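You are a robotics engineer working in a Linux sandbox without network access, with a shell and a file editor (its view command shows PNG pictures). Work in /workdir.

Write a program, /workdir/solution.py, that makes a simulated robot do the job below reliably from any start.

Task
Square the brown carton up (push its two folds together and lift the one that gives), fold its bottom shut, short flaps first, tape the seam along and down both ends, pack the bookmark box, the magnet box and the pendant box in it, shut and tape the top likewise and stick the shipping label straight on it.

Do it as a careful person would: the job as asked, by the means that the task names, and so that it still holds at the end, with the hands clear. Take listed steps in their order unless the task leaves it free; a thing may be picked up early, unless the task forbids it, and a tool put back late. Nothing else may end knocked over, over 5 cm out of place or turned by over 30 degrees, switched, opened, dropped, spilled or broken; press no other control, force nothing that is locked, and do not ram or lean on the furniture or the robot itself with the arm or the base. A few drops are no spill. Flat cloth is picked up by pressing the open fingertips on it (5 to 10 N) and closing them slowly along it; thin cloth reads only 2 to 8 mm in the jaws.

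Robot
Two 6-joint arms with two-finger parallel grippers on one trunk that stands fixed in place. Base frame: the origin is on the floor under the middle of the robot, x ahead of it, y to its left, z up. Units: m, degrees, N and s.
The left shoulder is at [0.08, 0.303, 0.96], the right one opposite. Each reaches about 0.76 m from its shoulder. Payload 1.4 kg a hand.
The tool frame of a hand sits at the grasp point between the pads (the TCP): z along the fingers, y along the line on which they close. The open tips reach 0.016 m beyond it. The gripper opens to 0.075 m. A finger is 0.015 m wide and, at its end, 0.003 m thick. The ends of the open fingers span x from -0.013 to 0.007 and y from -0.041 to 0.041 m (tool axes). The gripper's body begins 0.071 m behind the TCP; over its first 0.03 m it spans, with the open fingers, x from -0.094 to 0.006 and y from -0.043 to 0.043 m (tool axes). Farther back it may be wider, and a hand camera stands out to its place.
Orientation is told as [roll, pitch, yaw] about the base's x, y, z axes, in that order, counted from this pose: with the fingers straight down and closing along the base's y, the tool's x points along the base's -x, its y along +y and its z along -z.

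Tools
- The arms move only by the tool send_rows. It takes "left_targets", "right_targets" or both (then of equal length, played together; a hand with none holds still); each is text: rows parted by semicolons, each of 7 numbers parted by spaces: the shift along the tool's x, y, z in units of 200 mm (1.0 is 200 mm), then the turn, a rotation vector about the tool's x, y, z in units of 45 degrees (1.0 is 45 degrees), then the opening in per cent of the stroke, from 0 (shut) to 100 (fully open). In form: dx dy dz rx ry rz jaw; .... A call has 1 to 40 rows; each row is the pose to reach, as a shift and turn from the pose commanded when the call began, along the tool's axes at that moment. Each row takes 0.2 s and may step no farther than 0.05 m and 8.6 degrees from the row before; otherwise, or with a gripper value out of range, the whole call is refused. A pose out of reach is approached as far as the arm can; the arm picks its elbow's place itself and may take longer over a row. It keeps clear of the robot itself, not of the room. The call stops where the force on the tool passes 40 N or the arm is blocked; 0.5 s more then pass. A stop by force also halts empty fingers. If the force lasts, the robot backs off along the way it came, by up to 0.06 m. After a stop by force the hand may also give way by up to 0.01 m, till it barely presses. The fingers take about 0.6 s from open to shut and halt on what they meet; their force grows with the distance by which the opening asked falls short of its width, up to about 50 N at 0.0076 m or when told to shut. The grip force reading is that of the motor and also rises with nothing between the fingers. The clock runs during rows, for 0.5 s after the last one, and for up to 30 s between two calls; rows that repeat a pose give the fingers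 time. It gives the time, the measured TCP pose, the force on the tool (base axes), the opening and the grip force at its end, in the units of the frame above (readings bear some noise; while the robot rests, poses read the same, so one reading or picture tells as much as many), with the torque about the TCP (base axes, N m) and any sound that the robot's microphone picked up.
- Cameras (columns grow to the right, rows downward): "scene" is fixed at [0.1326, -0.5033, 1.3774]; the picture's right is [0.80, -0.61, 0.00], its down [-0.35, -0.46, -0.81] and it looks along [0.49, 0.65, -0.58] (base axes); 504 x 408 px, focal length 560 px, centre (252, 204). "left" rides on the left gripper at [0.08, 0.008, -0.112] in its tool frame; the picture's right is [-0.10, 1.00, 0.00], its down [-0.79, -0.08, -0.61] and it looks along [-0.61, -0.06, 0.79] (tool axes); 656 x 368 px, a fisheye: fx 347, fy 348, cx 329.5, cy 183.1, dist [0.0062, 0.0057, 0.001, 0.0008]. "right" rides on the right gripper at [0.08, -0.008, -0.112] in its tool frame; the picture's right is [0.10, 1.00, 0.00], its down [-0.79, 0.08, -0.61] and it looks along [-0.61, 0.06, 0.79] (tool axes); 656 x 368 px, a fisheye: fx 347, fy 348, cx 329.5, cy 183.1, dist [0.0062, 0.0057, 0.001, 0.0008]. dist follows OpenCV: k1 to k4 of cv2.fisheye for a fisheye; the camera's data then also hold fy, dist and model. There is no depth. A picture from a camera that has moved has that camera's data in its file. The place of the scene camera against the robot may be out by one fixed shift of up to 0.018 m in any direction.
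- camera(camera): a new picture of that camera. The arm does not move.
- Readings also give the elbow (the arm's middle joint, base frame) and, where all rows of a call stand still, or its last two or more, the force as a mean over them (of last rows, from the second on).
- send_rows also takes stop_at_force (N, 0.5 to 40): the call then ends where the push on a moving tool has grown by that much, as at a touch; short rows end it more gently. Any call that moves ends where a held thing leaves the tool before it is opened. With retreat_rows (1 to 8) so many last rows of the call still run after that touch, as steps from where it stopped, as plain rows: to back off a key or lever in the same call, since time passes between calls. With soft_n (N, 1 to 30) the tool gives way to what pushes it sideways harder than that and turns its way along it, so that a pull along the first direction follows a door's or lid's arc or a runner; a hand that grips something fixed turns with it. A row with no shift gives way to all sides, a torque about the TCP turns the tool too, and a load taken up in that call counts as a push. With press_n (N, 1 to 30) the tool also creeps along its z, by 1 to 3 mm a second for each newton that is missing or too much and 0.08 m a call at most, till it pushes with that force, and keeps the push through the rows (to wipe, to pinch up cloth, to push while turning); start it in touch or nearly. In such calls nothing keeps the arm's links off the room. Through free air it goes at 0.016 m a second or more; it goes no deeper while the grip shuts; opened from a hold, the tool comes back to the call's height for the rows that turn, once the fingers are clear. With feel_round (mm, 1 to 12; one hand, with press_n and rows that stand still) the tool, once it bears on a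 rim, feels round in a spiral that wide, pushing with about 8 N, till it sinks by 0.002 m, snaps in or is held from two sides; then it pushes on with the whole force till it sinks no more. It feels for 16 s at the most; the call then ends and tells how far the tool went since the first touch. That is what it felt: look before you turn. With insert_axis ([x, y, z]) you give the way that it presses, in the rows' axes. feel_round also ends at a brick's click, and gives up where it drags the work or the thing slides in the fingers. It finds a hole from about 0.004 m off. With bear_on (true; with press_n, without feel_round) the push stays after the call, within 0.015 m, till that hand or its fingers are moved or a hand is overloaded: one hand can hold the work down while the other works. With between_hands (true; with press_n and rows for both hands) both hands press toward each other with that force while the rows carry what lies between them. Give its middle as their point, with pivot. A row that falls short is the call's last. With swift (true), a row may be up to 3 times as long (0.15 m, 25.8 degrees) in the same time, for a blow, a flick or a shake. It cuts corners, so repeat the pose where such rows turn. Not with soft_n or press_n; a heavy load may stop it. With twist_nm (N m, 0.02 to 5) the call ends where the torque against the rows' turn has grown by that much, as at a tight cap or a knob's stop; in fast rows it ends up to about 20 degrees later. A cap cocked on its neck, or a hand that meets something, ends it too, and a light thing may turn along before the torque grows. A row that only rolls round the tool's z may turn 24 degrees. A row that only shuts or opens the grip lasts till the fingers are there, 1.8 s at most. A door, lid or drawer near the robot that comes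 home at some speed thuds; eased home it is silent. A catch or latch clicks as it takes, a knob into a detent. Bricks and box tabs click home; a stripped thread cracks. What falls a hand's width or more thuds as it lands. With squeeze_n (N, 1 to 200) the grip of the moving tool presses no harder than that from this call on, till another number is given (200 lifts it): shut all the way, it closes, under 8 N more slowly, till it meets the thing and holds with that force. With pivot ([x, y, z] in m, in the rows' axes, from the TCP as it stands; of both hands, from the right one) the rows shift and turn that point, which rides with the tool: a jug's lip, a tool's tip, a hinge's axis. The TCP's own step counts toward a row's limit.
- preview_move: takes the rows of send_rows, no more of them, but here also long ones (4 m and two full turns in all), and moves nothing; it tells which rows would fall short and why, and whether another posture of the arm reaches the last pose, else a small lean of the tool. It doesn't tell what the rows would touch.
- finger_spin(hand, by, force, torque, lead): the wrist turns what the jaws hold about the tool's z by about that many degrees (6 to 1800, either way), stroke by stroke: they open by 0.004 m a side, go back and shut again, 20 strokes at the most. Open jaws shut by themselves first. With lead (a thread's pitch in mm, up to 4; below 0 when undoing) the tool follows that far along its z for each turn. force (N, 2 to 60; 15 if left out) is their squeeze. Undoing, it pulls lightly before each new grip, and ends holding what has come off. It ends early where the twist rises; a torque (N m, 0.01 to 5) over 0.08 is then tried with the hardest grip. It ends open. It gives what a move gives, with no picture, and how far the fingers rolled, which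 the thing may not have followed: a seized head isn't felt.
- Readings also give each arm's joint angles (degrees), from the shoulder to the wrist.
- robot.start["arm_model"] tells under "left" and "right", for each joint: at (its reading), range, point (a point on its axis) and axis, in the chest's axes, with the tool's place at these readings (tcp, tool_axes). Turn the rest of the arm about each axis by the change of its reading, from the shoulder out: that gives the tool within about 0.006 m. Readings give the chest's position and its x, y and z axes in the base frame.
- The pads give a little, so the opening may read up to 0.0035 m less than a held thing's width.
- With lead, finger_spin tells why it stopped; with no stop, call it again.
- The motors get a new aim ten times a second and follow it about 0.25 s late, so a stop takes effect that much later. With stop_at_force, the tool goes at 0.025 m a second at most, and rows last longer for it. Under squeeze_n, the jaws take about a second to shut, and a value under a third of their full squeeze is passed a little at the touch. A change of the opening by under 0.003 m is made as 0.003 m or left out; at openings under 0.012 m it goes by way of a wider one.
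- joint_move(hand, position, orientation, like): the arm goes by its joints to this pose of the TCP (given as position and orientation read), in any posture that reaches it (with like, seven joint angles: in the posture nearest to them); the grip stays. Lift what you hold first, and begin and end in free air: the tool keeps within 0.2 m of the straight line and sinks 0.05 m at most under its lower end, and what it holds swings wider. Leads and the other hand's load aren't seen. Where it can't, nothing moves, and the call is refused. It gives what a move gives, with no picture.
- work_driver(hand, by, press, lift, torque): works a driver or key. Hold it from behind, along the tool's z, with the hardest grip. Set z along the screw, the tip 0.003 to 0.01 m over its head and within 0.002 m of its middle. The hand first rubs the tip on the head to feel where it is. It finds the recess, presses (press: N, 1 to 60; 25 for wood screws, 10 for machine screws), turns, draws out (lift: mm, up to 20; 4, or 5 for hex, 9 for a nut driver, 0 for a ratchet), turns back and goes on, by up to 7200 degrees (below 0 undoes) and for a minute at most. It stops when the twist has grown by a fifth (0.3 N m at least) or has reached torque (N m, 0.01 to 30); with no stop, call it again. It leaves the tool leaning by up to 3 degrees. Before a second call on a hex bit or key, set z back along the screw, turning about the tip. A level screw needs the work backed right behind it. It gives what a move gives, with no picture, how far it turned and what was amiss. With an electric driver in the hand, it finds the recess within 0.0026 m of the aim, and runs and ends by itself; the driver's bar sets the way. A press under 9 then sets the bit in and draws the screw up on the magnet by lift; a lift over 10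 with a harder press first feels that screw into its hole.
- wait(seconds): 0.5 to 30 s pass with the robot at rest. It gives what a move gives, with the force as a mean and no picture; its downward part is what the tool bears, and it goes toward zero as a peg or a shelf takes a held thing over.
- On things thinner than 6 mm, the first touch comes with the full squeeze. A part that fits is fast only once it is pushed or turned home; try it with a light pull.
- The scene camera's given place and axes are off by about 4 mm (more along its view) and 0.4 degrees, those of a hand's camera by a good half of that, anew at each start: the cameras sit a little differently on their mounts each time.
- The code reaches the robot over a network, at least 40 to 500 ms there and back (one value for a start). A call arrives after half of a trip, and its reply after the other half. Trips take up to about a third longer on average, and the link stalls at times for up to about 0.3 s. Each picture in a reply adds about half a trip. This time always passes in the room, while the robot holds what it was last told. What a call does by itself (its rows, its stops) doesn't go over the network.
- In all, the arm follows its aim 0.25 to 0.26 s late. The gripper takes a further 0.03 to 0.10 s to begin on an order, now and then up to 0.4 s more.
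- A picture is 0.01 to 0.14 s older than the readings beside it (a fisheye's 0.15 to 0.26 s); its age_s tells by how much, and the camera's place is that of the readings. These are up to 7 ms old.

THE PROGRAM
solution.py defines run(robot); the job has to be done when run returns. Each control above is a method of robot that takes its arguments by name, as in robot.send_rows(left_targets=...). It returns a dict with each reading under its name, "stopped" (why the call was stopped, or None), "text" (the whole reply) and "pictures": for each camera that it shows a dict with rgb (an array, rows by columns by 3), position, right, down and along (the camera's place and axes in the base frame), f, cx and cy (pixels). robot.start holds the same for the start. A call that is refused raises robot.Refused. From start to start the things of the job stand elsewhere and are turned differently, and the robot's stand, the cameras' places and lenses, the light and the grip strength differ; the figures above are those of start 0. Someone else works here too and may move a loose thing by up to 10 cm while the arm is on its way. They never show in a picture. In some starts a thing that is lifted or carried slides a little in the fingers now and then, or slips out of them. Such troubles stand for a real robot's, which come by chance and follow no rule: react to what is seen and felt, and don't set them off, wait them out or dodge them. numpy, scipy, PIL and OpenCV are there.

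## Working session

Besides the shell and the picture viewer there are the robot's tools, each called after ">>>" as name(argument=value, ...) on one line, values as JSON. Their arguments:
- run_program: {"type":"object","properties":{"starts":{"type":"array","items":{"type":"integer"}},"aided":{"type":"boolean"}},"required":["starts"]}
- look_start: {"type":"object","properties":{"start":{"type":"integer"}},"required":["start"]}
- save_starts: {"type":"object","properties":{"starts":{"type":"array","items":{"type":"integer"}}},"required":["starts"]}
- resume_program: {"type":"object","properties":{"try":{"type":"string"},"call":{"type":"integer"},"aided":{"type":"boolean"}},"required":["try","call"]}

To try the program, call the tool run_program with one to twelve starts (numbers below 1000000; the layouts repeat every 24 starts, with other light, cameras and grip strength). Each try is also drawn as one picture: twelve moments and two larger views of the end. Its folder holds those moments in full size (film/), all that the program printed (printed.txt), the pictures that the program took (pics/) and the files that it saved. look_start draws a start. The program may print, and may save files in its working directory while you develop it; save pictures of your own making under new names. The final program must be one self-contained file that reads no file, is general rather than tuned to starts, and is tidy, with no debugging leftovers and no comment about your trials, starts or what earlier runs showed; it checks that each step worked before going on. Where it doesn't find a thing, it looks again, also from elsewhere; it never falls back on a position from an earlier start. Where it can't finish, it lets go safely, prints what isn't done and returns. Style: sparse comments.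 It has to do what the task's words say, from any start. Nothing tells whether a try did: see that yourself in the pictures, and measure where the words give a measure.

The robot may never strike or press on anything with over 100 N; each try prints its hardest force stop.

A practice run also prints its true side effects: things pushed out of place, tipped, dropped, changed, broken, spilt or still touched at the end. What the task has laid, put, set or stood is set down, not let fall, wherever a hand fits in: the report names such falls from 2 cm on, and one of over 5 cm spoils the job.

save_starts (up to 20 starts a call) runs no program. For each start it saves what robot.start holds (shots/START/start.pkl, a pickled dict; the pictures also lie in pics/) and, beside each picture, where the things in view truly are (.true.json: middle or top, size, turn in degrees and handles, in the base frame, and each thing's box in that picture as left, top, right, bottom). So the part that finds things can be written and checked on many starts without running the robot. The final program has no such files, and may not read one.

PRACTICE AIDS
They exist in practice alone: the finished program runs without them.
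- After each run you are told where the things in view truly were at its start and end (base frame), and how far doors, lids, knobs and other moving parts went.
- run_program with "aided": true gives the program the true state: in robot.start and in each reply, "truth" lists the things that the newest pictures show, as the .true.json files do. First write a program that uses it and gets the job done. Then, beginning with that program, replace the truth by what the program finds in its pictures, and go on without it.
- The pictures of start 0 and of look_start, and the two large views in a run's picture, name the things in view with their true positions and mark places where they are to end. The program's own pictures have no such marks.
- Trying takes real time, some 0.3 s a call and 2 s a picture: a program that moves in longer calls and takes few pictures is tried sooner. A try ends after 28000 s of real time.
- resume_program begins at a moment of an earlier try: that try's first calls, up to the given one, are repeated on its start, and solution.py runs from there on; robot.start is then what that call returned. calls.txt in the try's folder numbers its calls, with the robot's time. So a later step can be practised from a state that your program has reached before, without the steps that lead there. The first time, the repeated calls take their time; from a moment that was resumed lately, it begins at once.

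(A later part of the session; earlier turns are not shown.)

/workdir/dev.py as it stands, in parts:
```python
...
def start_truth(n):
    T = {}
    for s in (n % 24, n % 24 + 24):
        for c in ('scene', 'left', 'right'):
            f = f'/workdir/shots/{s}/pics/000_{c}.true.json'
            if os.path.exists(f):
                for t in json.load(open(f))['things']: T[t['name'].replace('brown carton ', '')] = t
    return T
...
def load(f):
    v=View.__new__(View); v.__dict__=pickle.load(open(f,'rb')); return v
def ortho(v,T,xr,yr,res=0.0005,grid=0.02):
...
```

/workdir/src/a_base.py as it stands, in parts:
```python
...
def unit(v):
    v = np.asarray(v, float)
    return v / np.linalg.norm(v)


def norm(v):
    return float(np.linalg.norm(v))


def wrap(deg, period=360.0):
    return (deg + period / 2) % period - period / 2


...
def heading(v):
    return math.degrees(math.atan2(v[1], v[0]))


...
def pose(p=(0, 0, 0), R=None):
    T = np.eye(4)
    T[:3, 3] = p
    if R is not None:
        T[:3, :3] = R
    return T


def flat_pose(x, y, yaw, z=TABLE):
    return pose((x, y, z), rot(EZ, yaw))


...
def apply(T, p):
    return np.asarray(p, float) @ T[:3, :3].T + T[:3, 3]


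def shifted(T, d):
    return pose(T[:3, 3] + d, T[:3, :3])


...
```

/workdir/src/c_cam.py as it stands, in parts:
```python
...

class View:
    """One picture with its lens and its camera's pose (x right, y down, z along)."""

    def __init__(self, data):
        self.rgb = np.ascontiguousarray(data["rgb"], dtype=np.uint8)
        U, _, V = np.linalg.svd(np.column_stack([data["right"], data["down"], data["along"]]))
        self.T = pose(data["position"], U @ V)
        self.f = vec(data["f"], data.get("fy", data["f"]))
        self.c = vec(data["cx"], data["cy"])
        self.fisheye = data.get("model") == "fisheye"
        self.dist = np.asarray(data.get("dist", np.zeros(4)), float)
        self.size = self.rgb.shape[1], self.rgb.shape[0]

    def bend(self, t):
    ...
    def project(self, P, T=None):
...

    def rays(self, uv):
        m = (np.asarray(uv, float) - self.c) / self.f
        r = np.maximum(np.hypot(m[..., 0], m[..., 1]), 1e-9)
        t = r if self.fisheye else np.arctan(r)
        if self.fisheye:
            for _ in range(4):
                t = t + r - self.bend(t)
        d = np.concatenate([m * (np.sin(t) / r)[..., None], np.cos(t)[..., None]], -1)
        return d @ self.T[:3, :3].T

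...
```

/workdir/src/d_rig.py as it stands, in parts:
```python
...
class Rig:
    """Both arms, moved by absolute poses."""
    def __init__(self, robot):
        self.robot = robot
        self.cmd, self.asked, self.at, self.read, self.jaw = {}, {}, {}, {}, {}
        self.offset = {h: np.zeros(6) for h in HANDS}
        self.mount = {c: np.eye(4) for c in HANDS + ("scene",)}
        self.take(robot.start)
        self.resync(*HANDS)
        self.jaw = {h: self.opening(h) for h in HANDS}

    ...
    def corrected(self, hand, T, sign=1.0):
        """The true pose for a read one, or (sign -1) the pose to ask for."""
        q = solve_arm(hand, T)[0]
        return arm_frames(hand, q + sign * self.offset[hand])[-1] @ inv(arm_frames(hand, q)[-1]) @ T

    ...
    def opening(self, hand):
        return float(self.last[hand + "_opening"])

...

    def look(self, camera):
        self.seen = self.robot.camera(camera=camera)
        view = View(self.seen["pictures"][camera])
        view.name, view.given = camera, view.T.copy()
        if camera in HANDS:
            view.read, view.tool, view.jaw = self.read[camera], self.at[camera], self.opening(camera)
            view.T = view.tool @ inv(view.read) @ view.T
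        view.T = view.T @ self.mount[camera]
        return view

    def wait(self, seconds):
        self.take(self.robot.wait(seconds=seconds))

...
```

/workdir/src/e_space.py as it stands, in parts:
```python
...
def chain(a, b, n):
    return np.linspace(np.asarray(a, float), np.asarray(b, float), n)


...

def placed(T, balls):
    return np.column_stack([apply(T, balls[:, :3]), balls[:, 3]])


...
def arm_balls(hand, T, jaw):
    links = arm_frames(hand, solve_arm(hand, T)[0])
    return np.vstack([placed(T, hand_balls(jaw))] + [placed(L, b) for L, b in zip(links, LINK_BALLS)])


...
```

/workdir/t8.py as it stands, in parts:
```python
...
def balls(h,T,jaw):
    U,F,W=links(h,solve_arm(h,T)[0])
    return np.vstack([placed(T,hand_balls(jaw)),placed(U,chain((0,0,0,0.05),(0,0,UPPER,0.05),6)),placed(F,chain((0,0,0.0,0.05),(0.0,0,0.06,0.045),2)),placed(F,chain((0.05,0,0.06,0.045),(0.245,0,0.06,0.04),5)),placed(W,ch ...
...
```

View /workdir/v/m.png

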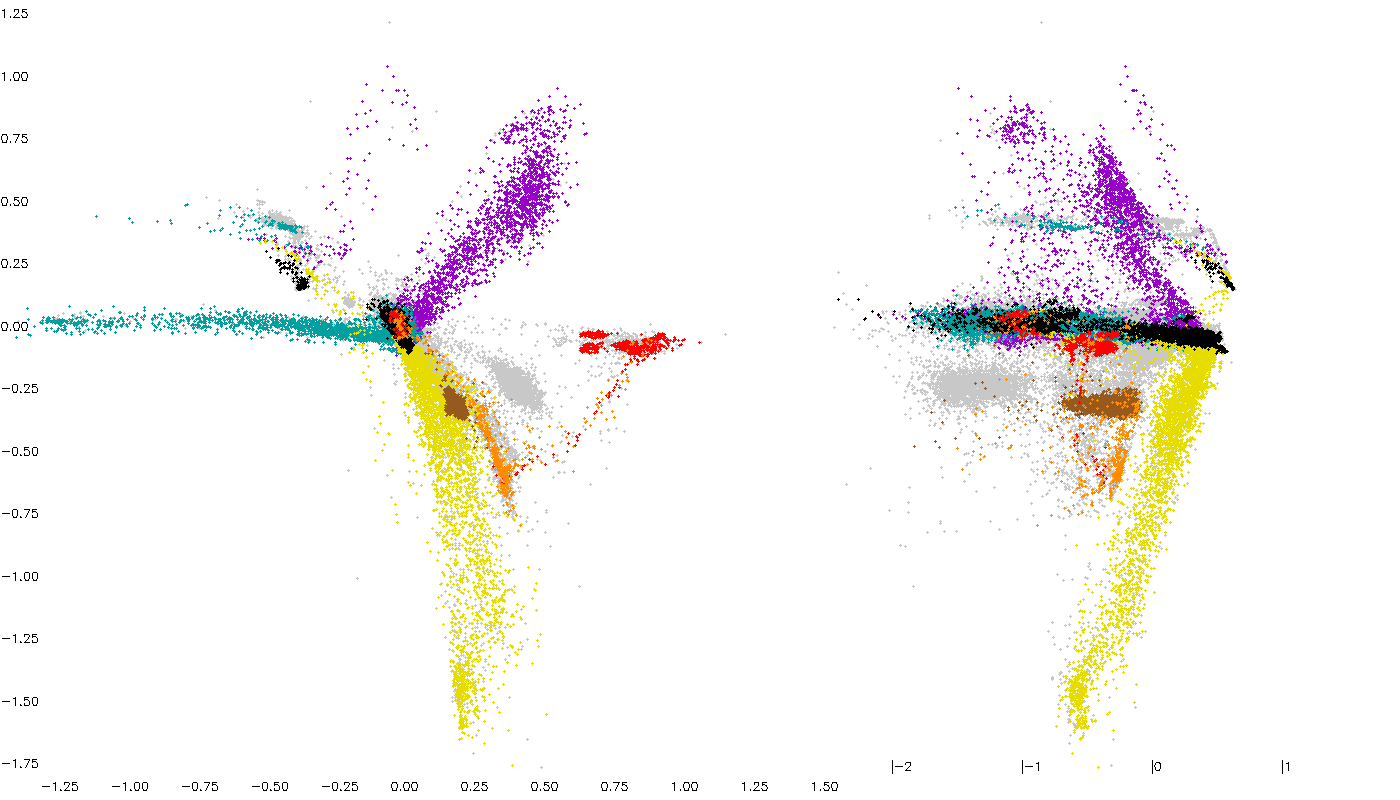

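```bash
cd /workdir && python3 - <<'E'
p='src/c_cam.py'; s=open(p).read()
s=s.replace('''class View:''','''HUES = {"brown": (-60, 17, 0.3), "floor": (-29, 11, 0.4), "red": (-5, 14, 0.65), "tape": (-58, 12, 0.75),
        "yellow": (-78, 11, 0.9), "purple": (52, 22, 0.45), "teal": (180, 25, 0.45)}


def sample(image, uv, outside=0.0):
    uv = np.asarray(uv, np.float32)
    flat = uv.reshape(len(uv), -1, 2)
    return cv2.remap(image, flat, None, cv2.INTER_LINEAR, borderValue=outside).reshape(uv.shape[:-1])


class View:''')
s=s.replace('''    def __init__(self, data):''','''    def __init__(self, data, cast=None):''')
s=s.replace('''        self.size = self.rgb.shape[1], self.rgb.shape[0]
''','''        self.hidden = np.zeros(self.rgb.shape[:2], np.float32)
        self.balance(cast)

    def balance(self, cast):
        """Hue, saturation and brightness, counted from the picture's greys."""
        self.smooth = cv2.GaussianBlur(self.rgb.astype(np.float32), (0, 0), 0.8)
        logs = np.log(self.smooth + 8)
        tint, light = logs[..., ::2] - logs[..., 1:2], logs.mean(-1)
        some = tint[::4, ::4].reshape(-1, 2)
        self.cast = np.median(some, 0) if cast is None else cast
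        for radius in (0.15, 0.1, 0.1):
            near = np.linalg.norm(some - self.cast, axis=1) < radius
            if near.sum() > 200:
                self.cast = np.median(some[near], 0)
        tint = tint - self.cast
        self.hue = np.degrees(np.arctan2(tint[..., 1], tint[..., 0]))
        self.saturation, self.light = np.hypot(tint[..., 0], tint[..., 1]), light

    def field(self, colour, close=0):
        """How much each pixel has of a colour, 0 to 1; close fills print of that many pixels."""
        if colour == "white":
            image = np.clip((self.light - np.percentile(self.light, 99)) / 1.2 + 1, 0, 1) * (self.saturation < 0.25)
        elif colour == "warm":
            image = self.smooth[..., 0] / math.exp(self.cast[0]) - self.smooth[..., 2] / math.exp(self.cast[1])
            image = image / max(20.0, np.percentile(image, 92))
        else:
            hue, width, full = HUES[colour]
            image = np.clip((width - np.abs(wrap(self.hue - hue))) / 6 + 0.5, 0, 1) * np.minimum(self.saturation / full, 1)
        image = image.astype(np.float32)
        if close > 1:
            image = cv2.morphologyEx(image, cv2.MORPH_CLOSE, cv2.getStructuringElement(cv2.MORPH_ELLIPSE, (close | 1,) * 2))
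        return image

    def hide_balls(self, balls):
        reach = np.linalg.norm(balls[:, :3] - self.T[:3, 3], axis=1)
        ahead = (balls[:, :3] - self.T[:3, 3]) @ self.T[:3, 2] > 0.02
        for uv, r in zip(self.project(balls[ahead, :3]), (self.f[0] * (balls[:, 3] + 0.008) / reach)[ahead]):
            cv2.circle(self.hidden, tuple(int(c) for c in uv), int(min(r * 1.15, 400)), 1.0, -1)

    def hide_hull(self, points):
        points = np.asarray(points)
        dense = np.vstack([points] + [(points + p) / 2 for p in points])
        hull = cv2.convexHull(np.clip(self.project(dense), -2000, 2000).astype(np.int32))
        cv2.fillConvexPoly(self.hidden, hull, 1.0)
        cv2.polylines(self.hidden, [hull], True, 1.0, 12)
''')
a=s.index('    def rays(')
s=s[:a].rstrip()+'\n'
open(p,'w').write(s)

p='src/d_rig.py'; s=open(p).read()
a=s.index('    def look('); b=s.index('    def wait(')
s=s[:a]+'''    def look(self, camera, data=None):
        if data is None:
            self.seen = self.robot.camera(camera=camera)
            data = self.seen["pictures"][camera]
        view = View(data, self.cast.get(camera))
        self.cast.setdefault(camera, view.cast)
        view.name, view.given, view.read = camera, view.T.copy(), self.read.get(camera)
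        if camera in HANDS:
            for part in hand_hulls(self.opening(camera)):
                view.hide_hull(apply(view.read, part))
        self.repose(view)
        for h in HANDS:
            if h != camera:
                view.hide_balls(arm_balls(h, self.at[h], self.opening(h)))
                view.hide_hull(apply(self.at[h], np.vstack(hand_hulls(self.opening(h)))))
        return view

    def repose(self, view):
        view.T = view.given @ self.mount[view.name]
        if view.name in HANDS:
            view.T = self.corrected(view.name, view.read) @ inv(view.read) @ view.T

'''+s[b:]
s=s.replace('''self.cmd, self.asked, self.at, self.read, self.jaw = {}, {}, {}, {}, {}''','''self.cmd, self.asked, self.at, self.read, self.cast = {}, {}, {}, {}, {}''')
open(p,'w').write(s)

p='src/e_space.py'; s=open(p).read()
s=s.replace('''def placed(''','''def hand_hulls(jaw):
    """Corners of the two fingers and of the hand's body, in tool axes."""
    finger = vec((0.008, 0, 0.016), (-0.013, 0, 0.016), (0.008, 0.003, 0.016), (0.008, 0.022, -0.053),
                 (0.008, 0, -0.06), (-0.105, 0, -0.047), (-0.1, 0.022, -0.055)) + (0, jaw / 2, 0)
    side = max(0.045, jaw / 2 + 0.023)
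    body = [(x, y, z) for x in (-0.105, 0.008) for y in (-side, side) for z in (-0.053, -0.1)]
    return finger, finger * (1, -1, 1), np.array(body)


def placed(''')
open(p,'w').write(s)
E
cat > src/f_fit.py <<'E'
# ---------------------------------------------------------------- fitting shapes to pictures

GRID = 0.004


def level_map(views, fields, z, low, high):
    """Mean of the fields over the views on the level z, and how many views see each cell."""
    xs, ys = np.arange(low[0], high[0], GRID), np.arange(low[1], high[1], GRID)
    cells = np.stack([*np.meshgrid(xs, ys), np.full((len(ys), len(xs)), z)], -1)
    total, seen = np.zeros((2,) + cells.shape[:2], np.float32)
    for view, field in zip(views, fields):
        uv = view.project(cells)
        free = sample(view.hidden, uv, 1.0) < 0.01
        total += free * sample(field, uv)
        seen += free
    return total / np.maximum(seen, 1), seen, cells


def search(views, colour, z, stencil, size, yaws, near=None, spread=0.0):
    """The flat pose at which stencil(x, y) (1 in, -1 out, else 0) best matches a colour, and its score."""
    if near is None:
        low, high = vec(-0.05, -0.95), vec(0.95, 0.7)
    else:
        low, high = near[:2] - spread - size, near[:2] + spread + size
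    image, seen, cells = level_map(views, [v.field(colour, 5) for v in views], z, low, high)
    image = ((image - 0.4) * (seen > 0)).astype(np.float32)
    allowed = 1.0 if near is None else np.abs(cells[..., :2] - near[:2]).max(-1) <= spread
    x, y = np.meshgrid(*[np.arange(-round(size / GRID), round(size / GRID) + 1) * GRID] * 2)
    best = (0.0, None)
    for yaw in yaws:
        kernel = stencil(x * cos(yaw) + y * sin(yaw), y * cos(yaw) - x * sin(yaw)).astype(np.float32)
        kernel /= np.where(kernel > 0, kernel[kernel > 0].sum(), -kernel[kernel < 0].sum())
        score = cv2.filter2D(image, -1, kernel, borderType=cv2.BORDER_CONSTANT) * allowed
        cell = np.unravel_index(score.argmax(), score.shape)
        if score[cell] > best[0]:
            best = (float(score[cell]), flat_pose(*cells[cell][:2], yaw))
    return best[1], best[0]


def rectangle(x, y, half, rim=0.016):
    beyond = np.maximum(np.abs(x) - half[0], np.abs(y) - half[1])
    return (beyond < 0) * 1.0 - ((beyond > 0.004) & (beyond < 0.004 + rim))


def strand(a, b, *normals, step=0.006):
    """Rows (point, tangent, normal, second normal) along an edge, short of its ends."""
    a, b = np.asarray(a, float), np.asarray(b, float)
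    n = max(3, int(norm(b - a) / step))
    return np.hstack([chain(a, b, n + 2)[1:-1], np.tile(np.r_[unit(b - a), normals[0], normals[-1]], (n, 1))])


def cuboid(low, high, step=0.006):
    rows, axes = [], np.eye(3)
    for k in range(3):
        i, j = (k + 1) % 3, (k + 2) % 3
        for si in (-1, 1):
            for sj in (-1, 1):
                a, b = np.array(low, float), np.array(high, float)
                a[i] = b[i] = high[i] if si > 0 else low[i]
                a[j] = b[j] = high[j] if sj > 0 else low[j]
                rows.append(strand(a, b, si * axes[i], sj * axes[j], step=step))
    return np.vstack(rows)


def circle(centre, radius):
    out = np.array([(cos(a), sin(a), 0) for a in range(0, 360, 8)])
    return np.hstack([centre + radius * out, np.cross(EZ, out), out, out])


def trace(view, field, edges, T, reach, eye=None, groove=False):
    """Seek the outline's edges along their normals. Returns points, their pixels and normals, and the number tried."""
    eye = view.T if eye is None else eye
    toward = apply(inv(T), eye[:3, 3]) - edges[:, :3]
    facing = (toward * edges[:, 6:9]).sum(1) * (toward * edges[:, 9:]).sum(1)
    edges = edges[(facing < 0) | (edges[:, 6:9] == edges[:, 9:]).all(1)]
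    if not len(edges):
        return np.zeros((0, 3)), np.zeros((0, 2)), np.zeros((0, 2)), 0
    uv, along, out = (view.project(apply(T, edges[:, :3] + 0.001 * d), eye)
                      for d in (0, edges[:, 3:6], edges[:, 6:9] + edges[:, 9:]))
    normal = (along - uv)[:, ::-1] * (1, -1)
    normal *= np.sign((normal * (out - uv)).sum(1, keepdims=True)) / (np.linalg.norm(normal, axis=1, keepdims=True) + 1e-9)
    steps = np.arange(-reach, reach + 0.01, 0.25)
    spots = uv[:, None] + steps[None, :, None] * normal[:, None]
    value = {d: sample(field, spots + d * normal[:, None]) for d in (-3, -1, 0, 1, 3)}
    if groove:
        fall = np.minimum(value[-3], value[3]) - value[0]
    else:
        fall = value[-1] - value[1] + 0.25 * (value[-3] - value[3])
    free = sum(sample(view.hidden, spots + d * normal[:, None], 1.0) for d in (-3, 3)) < 0.01
    fall = fall * free
    at = (fall * (1 - 0.25 * np.abs(steps) / max(reach, 12))).argmax(1)
    rows = np.arange(len(at))
    good = (fall[rows, at] > 0.25) & (at > 0) & (at < len(steps) - 1)
    return edges[good, :3], spots[rows, at][good], normal[good], int(free[:, len(steps) // 2].sum())


def misfit(view, marks, T, eye=None):
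    return ((view.project(apply(T, marks[0]), eye) - marks[1]) * marks[2]).sum(1)


def refine(views, fields, edges, T, reaches=(14, 8, 4, 3)):
    """Slide and turn a pose on the table till its outline fits. Also gives the share of the outline that does."""
    def moved(x):
        return T @ flat_pose(x[0] * 0.001, x[1] * 0.001, x[2], 0)

    x, errors, tried = np.zeros(3), np.zeros(0), 0
    for reach in reaches:
        marks = [trace(v, f, edges, moved(x), reach) for v, f in zip(views, fields)]
        fit = least_squares(lambda x: np.concatenate([misfit(v, m, moved(x)) for v, m in zip(views, marks)] + [x / 25]),
                            x, loss="cauchy", f_scale=max(1.0, reach / 4), max_nfev=25)
        x, errors, tried = fit.x, fit.fun[:-3], sum(m[3] for m in marks)
    return moved(x), float((np.abs(errors) < 2).sum() / max(tried, 25))
E
cat > src/g_things.py <<'E'
# ---------------------------------------------------------------- the things and how they are found

BOXES = {"bookmark": ("purple", vec(0.15, 0.045, 0.022)), "magnet": ("teal", vec(0.1, 0.052, 0.03)),
         "pendant": ("yellow", vec(0.054, 0.054, 0.034))}
LABEL_HALF, FEEDER_TOP = vec(0.057, 0.038), 0.075
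HALF_L, HALF_W = 0.1135, 0.0785
FOLD_A, FOLD_B, FLAP_END = -0.11, 0.26, 0.126


def flat_edges():
    low, high = 0.0068, 0.0122
    rims = [strand((FOLD_B, -0.048, high), (FOLD_B, 0.048, high), EX), strand((FOLD_A, -0.048, low), (FOLD_A, 0.048, low), -EX)]
    slots = []
    for s in (-1, 1):
        rims += [strand((FOLD_A, s * 0.1238, low), (0.04, s * 0.1238, high), s * EY),
                 strand((0.042, s * FLAP_END, high), (FOLD_B, s * FLAP_END, high), s * EY),
                 strand((0.258, s * 0.052, high), (0.258, s * 0.124, high), EX),
                 strand((-0.106, s * 0.052, low), (-0.106, s * 0.124, low), -EX)]
        slots.append(strand((0.04, s * 0.052, high), (0.04, s * 0.124, high), EX))
    return np.vstack(rims), np.vstack(slots)


FLAT_RIMS, FLAT_SLOTS = flat_edges()


def around(T, spread, step):
    return heading(T[:3, 0]) + np.arange(-spread, spread + 1, step)


def sharpest(views, point, count=3):
    """The views that see a point and its surroundings from nearest and steepest."""
    ring = point + np.array([(0, 0, 0)] + [(0.05 * cos(a), 0.05 * sin(a), 0) for a in range(0, 360, 45)])

    def merit(view):
        ray = view.T[:3, 3] - point
        return (1 - sample(view.hidden, view.project(ring), 1.0).mean()) ** 3 * ray[2] / norm(ray) ** 2

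    return sorted(views, key=merit, reverse=True)[:count]


def pixels(view, T, length):
    return int(np.clip(view.f[0] * length / norm(view.T[:3, 3] - T[:3, 3]), 3, 31))


def spot_flat(views, near=None, spread=0.0):
    middle = (FOLD_A + FOLD_B) / 2
    yaws = np.arange(-165, -15, 3) if near is None else around(near, 12, 2)
    T, score = search(views, "brown", TABLE + 0.01, lambda x, y: rectangle(x, y, (FOLD_B - middle, FLAP_END), 0.03),
                      0.26, yaws, None if near is None else apply(near, (middle, 0, 0)), spread)
    return T @ pose((-middle, 0, 0)) if score > 0.25 else None


def find_flat(views):
    T = spot_flat(views)
    if T is not None:
        T, share = refine(views, [v.field("warm") for v in views], FLAT_RIMS, T)
        return T if share > 0.45 else None


def find_box(views, name, near=None, spread=0.14, floor=0.0):
    colour, size = BOXES[name]
    T, score = search(views, colour, TABLE + floor + size[2] * 0.8, lambda x, y: rectangle(x, y, size / 2), size[0] / 2 + 0.04,
                      np.arange(0, 90 if size[0] == size[1] else 180, 6), near, spread)
    if score < 0.2:
        return None
    T = shifted(T, EZ * floor)
    views = sharpest(views, T[:3, 3])
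    edges = cuboid(size * (-0.5, -0.5, 0), size * (0.5, 0.5, 1), 0.004)
    T, share = refine(views, [v.field(colour, pixels(v, T, 0.016)) for v in views], edges, T)
    return T if share > 0.4 else None


HUB = vec(0.037, 0.0075, 0.055)
GUN_EDGES = np.vstack([circle(HUB, 0.038), cuboid((-0.152, -0.0285, 0.013), (-0.03, -0.0075, 0.045))])
GUN_EDGES = GUN_EDGES[GUN_EDGES[:, 0] != -0.03]


def find_gun(views, near=None, spread=0.14):
    def stencil(x, y):
        hub, handle = np.hypot(x - HUB[0], y - HUB[1]), rectangle(x + 0.09, y + 0.018, (0.06, 0.011))
        return np.where(hub < 0.062, (hub < 0.036) * 0.6 - (hub > 0.043), handle)

    T, score = search(views, "red", TABLE + 0.048, stencil, 0.18, np.arange(-180, 180, 5), near, spread)
    if score < 0.25:
        return None
    views = sharpest(views, T[:3, 3])
    T, share = refine(views, [v.field("red", 3) for v in views], GUN_EDGES, T)
    return T if share > 0.4 else None


def find_label(views, near=None, spread=0.14):
    """The label's pose on the table below it; x runs from its free end into the feeder."""
    def stencil(x, y):
        shape = rectangle(x, y, LABEL_HALF, 0.014)
        return shape * ((shape > 0) | (x > -0.025))

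    T, score = search(views, "white", TABLE + FEEDER_TOP, stencil, 0.095, np.arange(-100, 101, 5), near, spread)
    if score < 0.4:
        return None
    (a, b), z = LABEL_HALF, FEEDER_TOP
    edges = np.vstack([strand((-0.03, s * b, z), (a, s * b, z), s * EY, step=0.004) for s in (-1, 1)]
                      + [strand((a, -b, z), (a, b, z), EX, step=0.004)])
    views = sharpest(views, T[:3, 3] + EZ * z)
    T, share = refine(views, [v.field("white", pixels(v, T, 0.012)) for v in views], edges, T, (10, 6, 3))
    return T if share > 0.5 else None


def find_table_edge(views, flat):
    """A pose on the table's front edge with x pointing onto the table."""
    centre = apply(flat, (0.075, 0, 0))
    image, seen, cells = level_map(views, [v.field("floor") for v in views], TABLE, centre - 0.45, centre + 0.45)
    points, floor = cells[seen > 0] - centre, image[seen > 0] > 0.4
    best = (0, None)
    for yaw in np.arange(-70, 71, 2.0):
        rows = np.round(points @ vec(cos(yaw), sin(yaw), 0) / GRID).astype(int) + 200
        count = np.bincount(rows, floor, 400)
        step = np.convolve(count, [-1] * 4 + [1] * 4, "same")
        if step.max() > best[0]:
            best = (step.max(), flat_pose(*centre[:2], yaw) @ pose(((step.argmax() - 200.5) * GRID, 0, 0)))
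    return best[1] if best[0] > 60 else None
E
cat > t11.py <<'E'
from dev import *
class R: pass
from multiprocessing import Pool
def err(T,t,per,dy=0):
    if T is None: return '   NONE      '
    if t is None: return '(%4.0f %4.0f %4.0f)'%(T[0,3]*1000,T[1,3]*1000,heading(T[:3,0]))
    return '%4.0f %4.0f %4.0f'%(*(T[:2,3]-t['centre'][:2])*1000,wrap(heading(T[:3,0])-t['yaw']-dy,per))
def job(n):
    r=R(); r.start=pickle.load(open(f'shots/{n}/start.pkl','rb')); rig=Rig(r); T=start_truth(n); t0=time.time()
    V=[rig.look(c,r.start['pictures'][c]) for c in ('scene','left','right')]
    F=spot_flat(V); s=f'{n:2d} flat '+err(F,T.get('brown carton'),360)
    for k in BOXES: s+=f' |{k[0]} '+err(find_box(V[:1],k),T.get(k+' box'),90)
    s+=' |gun '+err(find_gun(V[:1]),T.get('red tape gun'),360)+' |lab '+err(find_label(V[:1]),T.get('shipping label'),360,90)
    s+=' |edge '+err(find_table_edge(V,F),None,360)+' %.1fs'%(time.time()-t0)
    if n in (0,14,22): cv2.imwrite(f'v/h{n}.png',np.hstack([cv2.resize((v.rgb[...,::-1]*(1-v.hidden[...,None]*vec(0.6,0,0.6))+v.hidden[...,None]*vec(0,50,0)).clip(0,255).astype('uint8'),(560,330)) for v in V]))
    return s
with Pool(2) as p: print('\n'.join(p.map(job,range(40))))
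cv2.imwrite('v/m.png',np.vstack([cv2.imread(f'v/h{n}.png') for n in (0,14,22)]))
E
OMP_NUM_THREADS=1 python3 t11.py
```

```text
 0 flat    6   18    2 |b   20   -1   10 |m    NONE       |p  -15  -27   13 |gun    NONE       |lab   21   10   -0 |edge ( 305  137   -6) 2.6s
 1 flat    3   15    2 |b    4   33    0 |m    NONE       |p   11   25    1 |gun ( 450 -425   -8) |lab    NONE       |edge ( 224 -129   -2) 2.4s
 2 flat   -5   24    1 |b    NONE       |m  -18  -34    1 |p   -2    0   -1 |gun ( 523 -456   -3) |lab   -0    0    0 |edge ( 264 -150    0) 2.6s
 3 flat    2   -5   -1 |b    NONE       |m    NONE       |p   -2  -11   -5 |gun ( 587 -559   -9) |lab -284 -461   54 |edge ( 268 -109   -2) 2.5s
 4 flat ( 497  -84 -111) |b   77   66  -20 |m    NONE       |p    NONE       |gun ( 586 -390   18) |lab    5   17   -1 |edge ( 312 -154    0) 2.2s
 5 flat ( 515   33 -123) |b    NONE       |m    NONE       |p   11   11    1 |gun ( 585 -358  -29) |lab   11   13    1 |edge ( 276  -37    2) 2.6s
 6 flat   -9    1    0 |b   -6    7    0 |m   -7    3   -4 |p   -6    3   -1 |gun   -9   10  -11 |lab   -3    5   -1 |edge ( 356  -70   -2) 2.5s
 7 flat    1    3    2 |b    NONE       |m    NONE       |p    4   11    2 |gun ( 591 -422   16) |lab    NONE       |edge ( 312  -96   -2) 1.9s
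 8 flat  -13    1    2 |b  -15   19    0 |m  -15   14   -1 |p  -13   15   -2 |gun ( 497 -506   -6) |lab  -11   17    0 |edge ( 256 -183    2) 2.0s
 9 flat ( 538 -163  -93) |b    NONE       |m   12    5    7 |p   11   14   -6 |gun    7   12   -0 |lab  220 -422   89 |edge ( 368 -238    0) 2.3s
10 flat  -13    9    3 |b    NONE       |m  -37  -11    1 |p   -7    6    0 |gun ( 499 -416   -5) |lab    NONE       |edge ( 264 -174    2) 2.4s
11 flat   -1    4    0 |b    NONE       |m    NONE       |p   -4    3   -1 |gun   -5   15  -18 |lab   -3    3    1 |edge ( 272 -126    0) 2.0s
12 flat   -5    6    0 |b   -3    6    1 |m    NONE       |p    NONE       |gun ( 478 -404  -11) |lab   -1    5   -0 |edge ( 260  -74    0) 2.2s
13 flat   -0   12   -1 |b   -1   18    0 |m    NONE       |p   -1   16   -1 |gun ( 524 -480    4) |lab   -1   18    1 |edge ( 268 -230    0) 2.4s
14 flat    3   26    3 |b    NONE       |m  -13   26  -10 |p  -16   27    4 |gun  -17   21    0 |lab -299 -839  -65 |edge ( 268 -133   -4) 1.8s
15 flat   10   11   -3 |b   17   38   -2 |m    9   -8   -6 |p   22   25   -0 |gun ( 466 -424   -5) |lab    NONE       |edge ( 228 -158    0) 2.2s
16 flat ( 505  -52 -111) |b    NONE       |m    NONE       |p    3    9    0 |gun ( 599 -422    1) |lab    6   15   -0 |edge ( 312 -122    0) 1.5s
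17 flat ( 494 -137 -126) |b  -12   11    2 |m    NONE       |p    NONE       |gun ( 543 -473    7) |lab    NONE       |edge ( 260 -191   -2) 1.6s
18 flat    1    1   -1 |b    NONE       |m    NONE       |p   10   12    2 |gun ( 489 -468   -1) |lab   12   13    0 |edge ( 276 -170    0) 1.7s
19 flat   -9   -2    0 |b    NONE       |m    NONE       |p   14   10   -0 |gun ( 497 -412    4) |lab   16   11    0 |edge ( 276  -82    0) 1.7s
20 flat ( 482   -3  -90) |b    NONE       |m    NONE       |p    NONE       |gun ( 531 -414    3) |lab    6   11   -0 |edge ( 308  -78    0) 1.6s
21 flat ( 408  -71 -117) |b    1   17    0 |m   -3   14   -1 |p    4   12   -1 |gun    NONE       |lab    5   18    0 |edge ( 216 -138    0) 1.6s
22 flat    1   -4    3 |b   13    6   -0 |m    NONE       |p   10    1    0 |gun -158  107  180 |lab   13    1   -0 |edge ( 198 -318  -44) 1.7s
23 flat   11    4    1 |b    NONE       |m   10   14    1 |p   16   14    0 |gun ( 568 -555   -2) |lab   20   20   -1 |edge ( 324 -204   -2) 1.7s
24 flat   -2   11   -1 |b   -2    3   -1 |m  -39  -19   -1 |p   -5    3    3 |gun    NONE       |lab   -4    2   -1 |edge ( 316  110    0) 1.6s
25 flat    7    7    2 |b    NONE       |m   11   20    3 |p   14   16    1 |gun ( 453 -435   -8) |lab   16   21    0 |edge ( 228 -142    0) 2.2s
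26 flat    7   20    1 |b   15   34   -3 |m    NONE       |p   -2  -14   -2 |gun ( 533 -440   -3) |lab   16   30   -0 |edge ( 276 -154    0) 2.3s
27 flat   -2   11    2 |b    NONE       |m  -10   28   10 |p   -3   16    0 |gun ( 587 -537   -7) |lab    0   22    1 |edge ( 268  -98    0) 2.3s
28 flat ( 509  -93 -114) |b   56   54    1 |m    NONE       |p    5    3    3 |gun ( 599 -398   19) |lab    9    4    0 |edge ( 304 -156   -2) 2.3s
29 flat ( 515   33 -123) |b    NONE       |m    NONE       |p   11    7   -0 |gun ( 582 -380   -1) |lab   13   11    0 |edge ( 269  -16   -4) 2.4s
30 flat   -5  -15    0 |b   14   -9   -0 |m    NONE       |p    NONE       |gun   12  -12   -1 |lab    NONE       |edge ( 360  -86   -2) 1.7s
31 flat   -3   -1    2 |b    NONE       |m   -7    1    1 |p   -2    4    2 |gun ( 587 -427   15) |lab    NONE       |edge ( 312 -100   -2) 1.9s
32 flat    3   -3    2 |b    1   14    0 |m    NONE       |p    3   11   -1 |gun ( 513 -510   -6) |lab    6   15    0 |edge ( 268 -187    2) 1.7s
33 flat ( 526 -171  -90) |b   -7   -1    0 |m  -22  -28  -12 |p   -6   -3   -0 |gun   -5   -5    0 |lab   -5   -3   -0 |edge ( 364 -246    0) 1.7s
34 flat   -1   -7    3 |b    NONE       |m    NONE       |p    6   -8   -1 |gun ( 512 -424   -6) |lab    8   -7    1 |edge ( 272 -182    0) 1.7s
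35 flat    7    0    0 |b    7    6   -0 |m    NONE       |p    7    3    3 |gun    5    2    0 |lab   10    6   -0 |edge ( 272 -130    0) 2.4s
36 flat    7   10    0 |b    9   21    0 |m    NONE       |p    NONE       |gun ( 490 -400   -7) |lab   14   21   -1 |edge ( 272  -70    0) 2.2s
37 flat    4    8   -1 |b    NONE       |m   29   19  -27 |p    NONE       |gun ( 529 -482    4) |lab    NONE       |edge ( 264 -229   -2) 1.9s
38 flat    3   22    0 |b    NONE       |m    NONE       |p   -5    0    1 |gun   -7   -2    0 |lab   -4    2    0 |edge ( 268 -142   -2) 2.4s
39 flat   -2    6    0 |b    6   19   -1 |m    4   16    1 |p  -16  -23    8 |gun ( 457 -418   -5) |lab    8   20    2 |edge ( 220 -162    0) 2.3s
```

View /workdir/v/m.png

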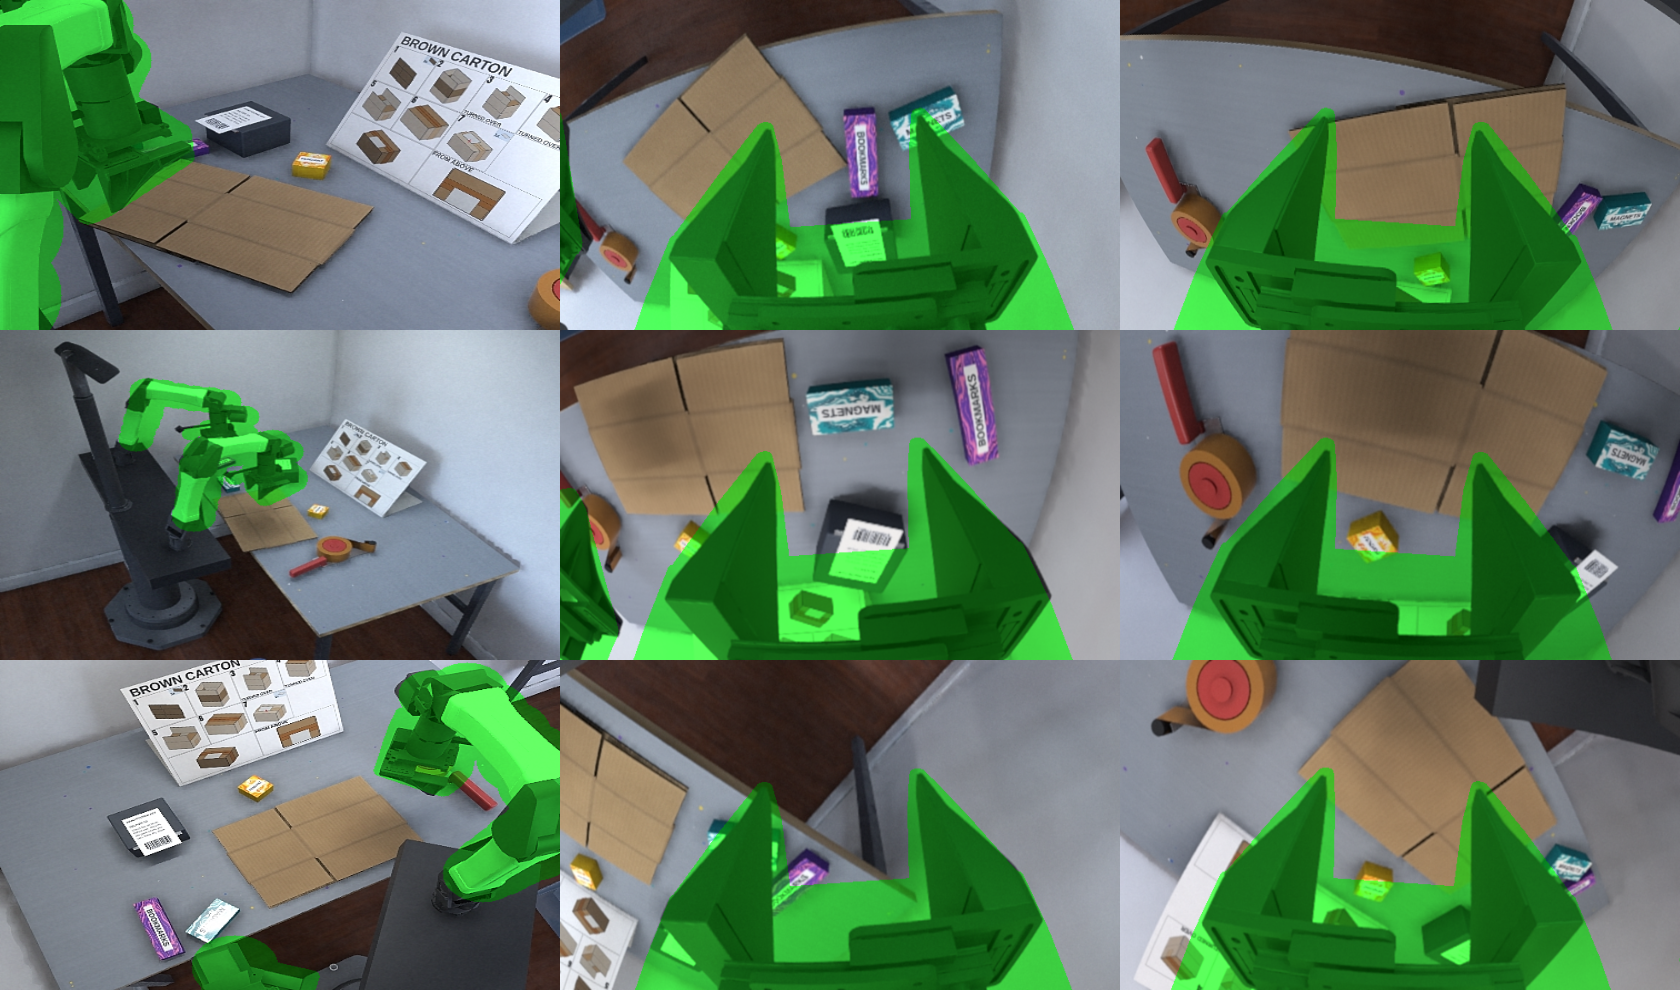

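```bash
cd /workdir && python3 - <<'E'
p='src/e_space.py'; s=open(p).read()
s=s.replace('''    side = max(0.045, jaw / 2 + 0.023)
    body = [(x, y, z) for x in (-0.105, 0.008) for y in (-side, side) for z in (-0.053, -0.1)]''','''    body = [(x, y, z) for x in (-0.105, 0.008) for y in (-0.048, 0.048) for z in (-0.068, -0.1)]''')
open(p,'w').write(s)
E
cat > t12.py <<'E'
from dev import *
ims=[]
for n in (0,1,3,6,9,13,23,5):
    s=pickle.load(open(f'shots/{n}/start.pkl','rb'))
    T=pose((0,0,TABLE),rot(EZ,-90))
    a=ortho(View(s['pictures']['scene']),T,(-0.8,0.9),(0.15,1.05),0.0036,0.1); b=ortho(View(s['pictures']['left']),T,(-0.8,0.9),(0.15,1.05),0.0036,0.1)
    cv2.putText(a,str(n),(30,20),0,0.6,(0,0,255),2); ims.append(np.hstack([a,b]))
cv2.imwrite('v/m.png',np.vstack([np.hstack(ims[i:i+2]) for i in range(0,8,2)]))
E
python3 t12.py
```

```text
(no output)
```

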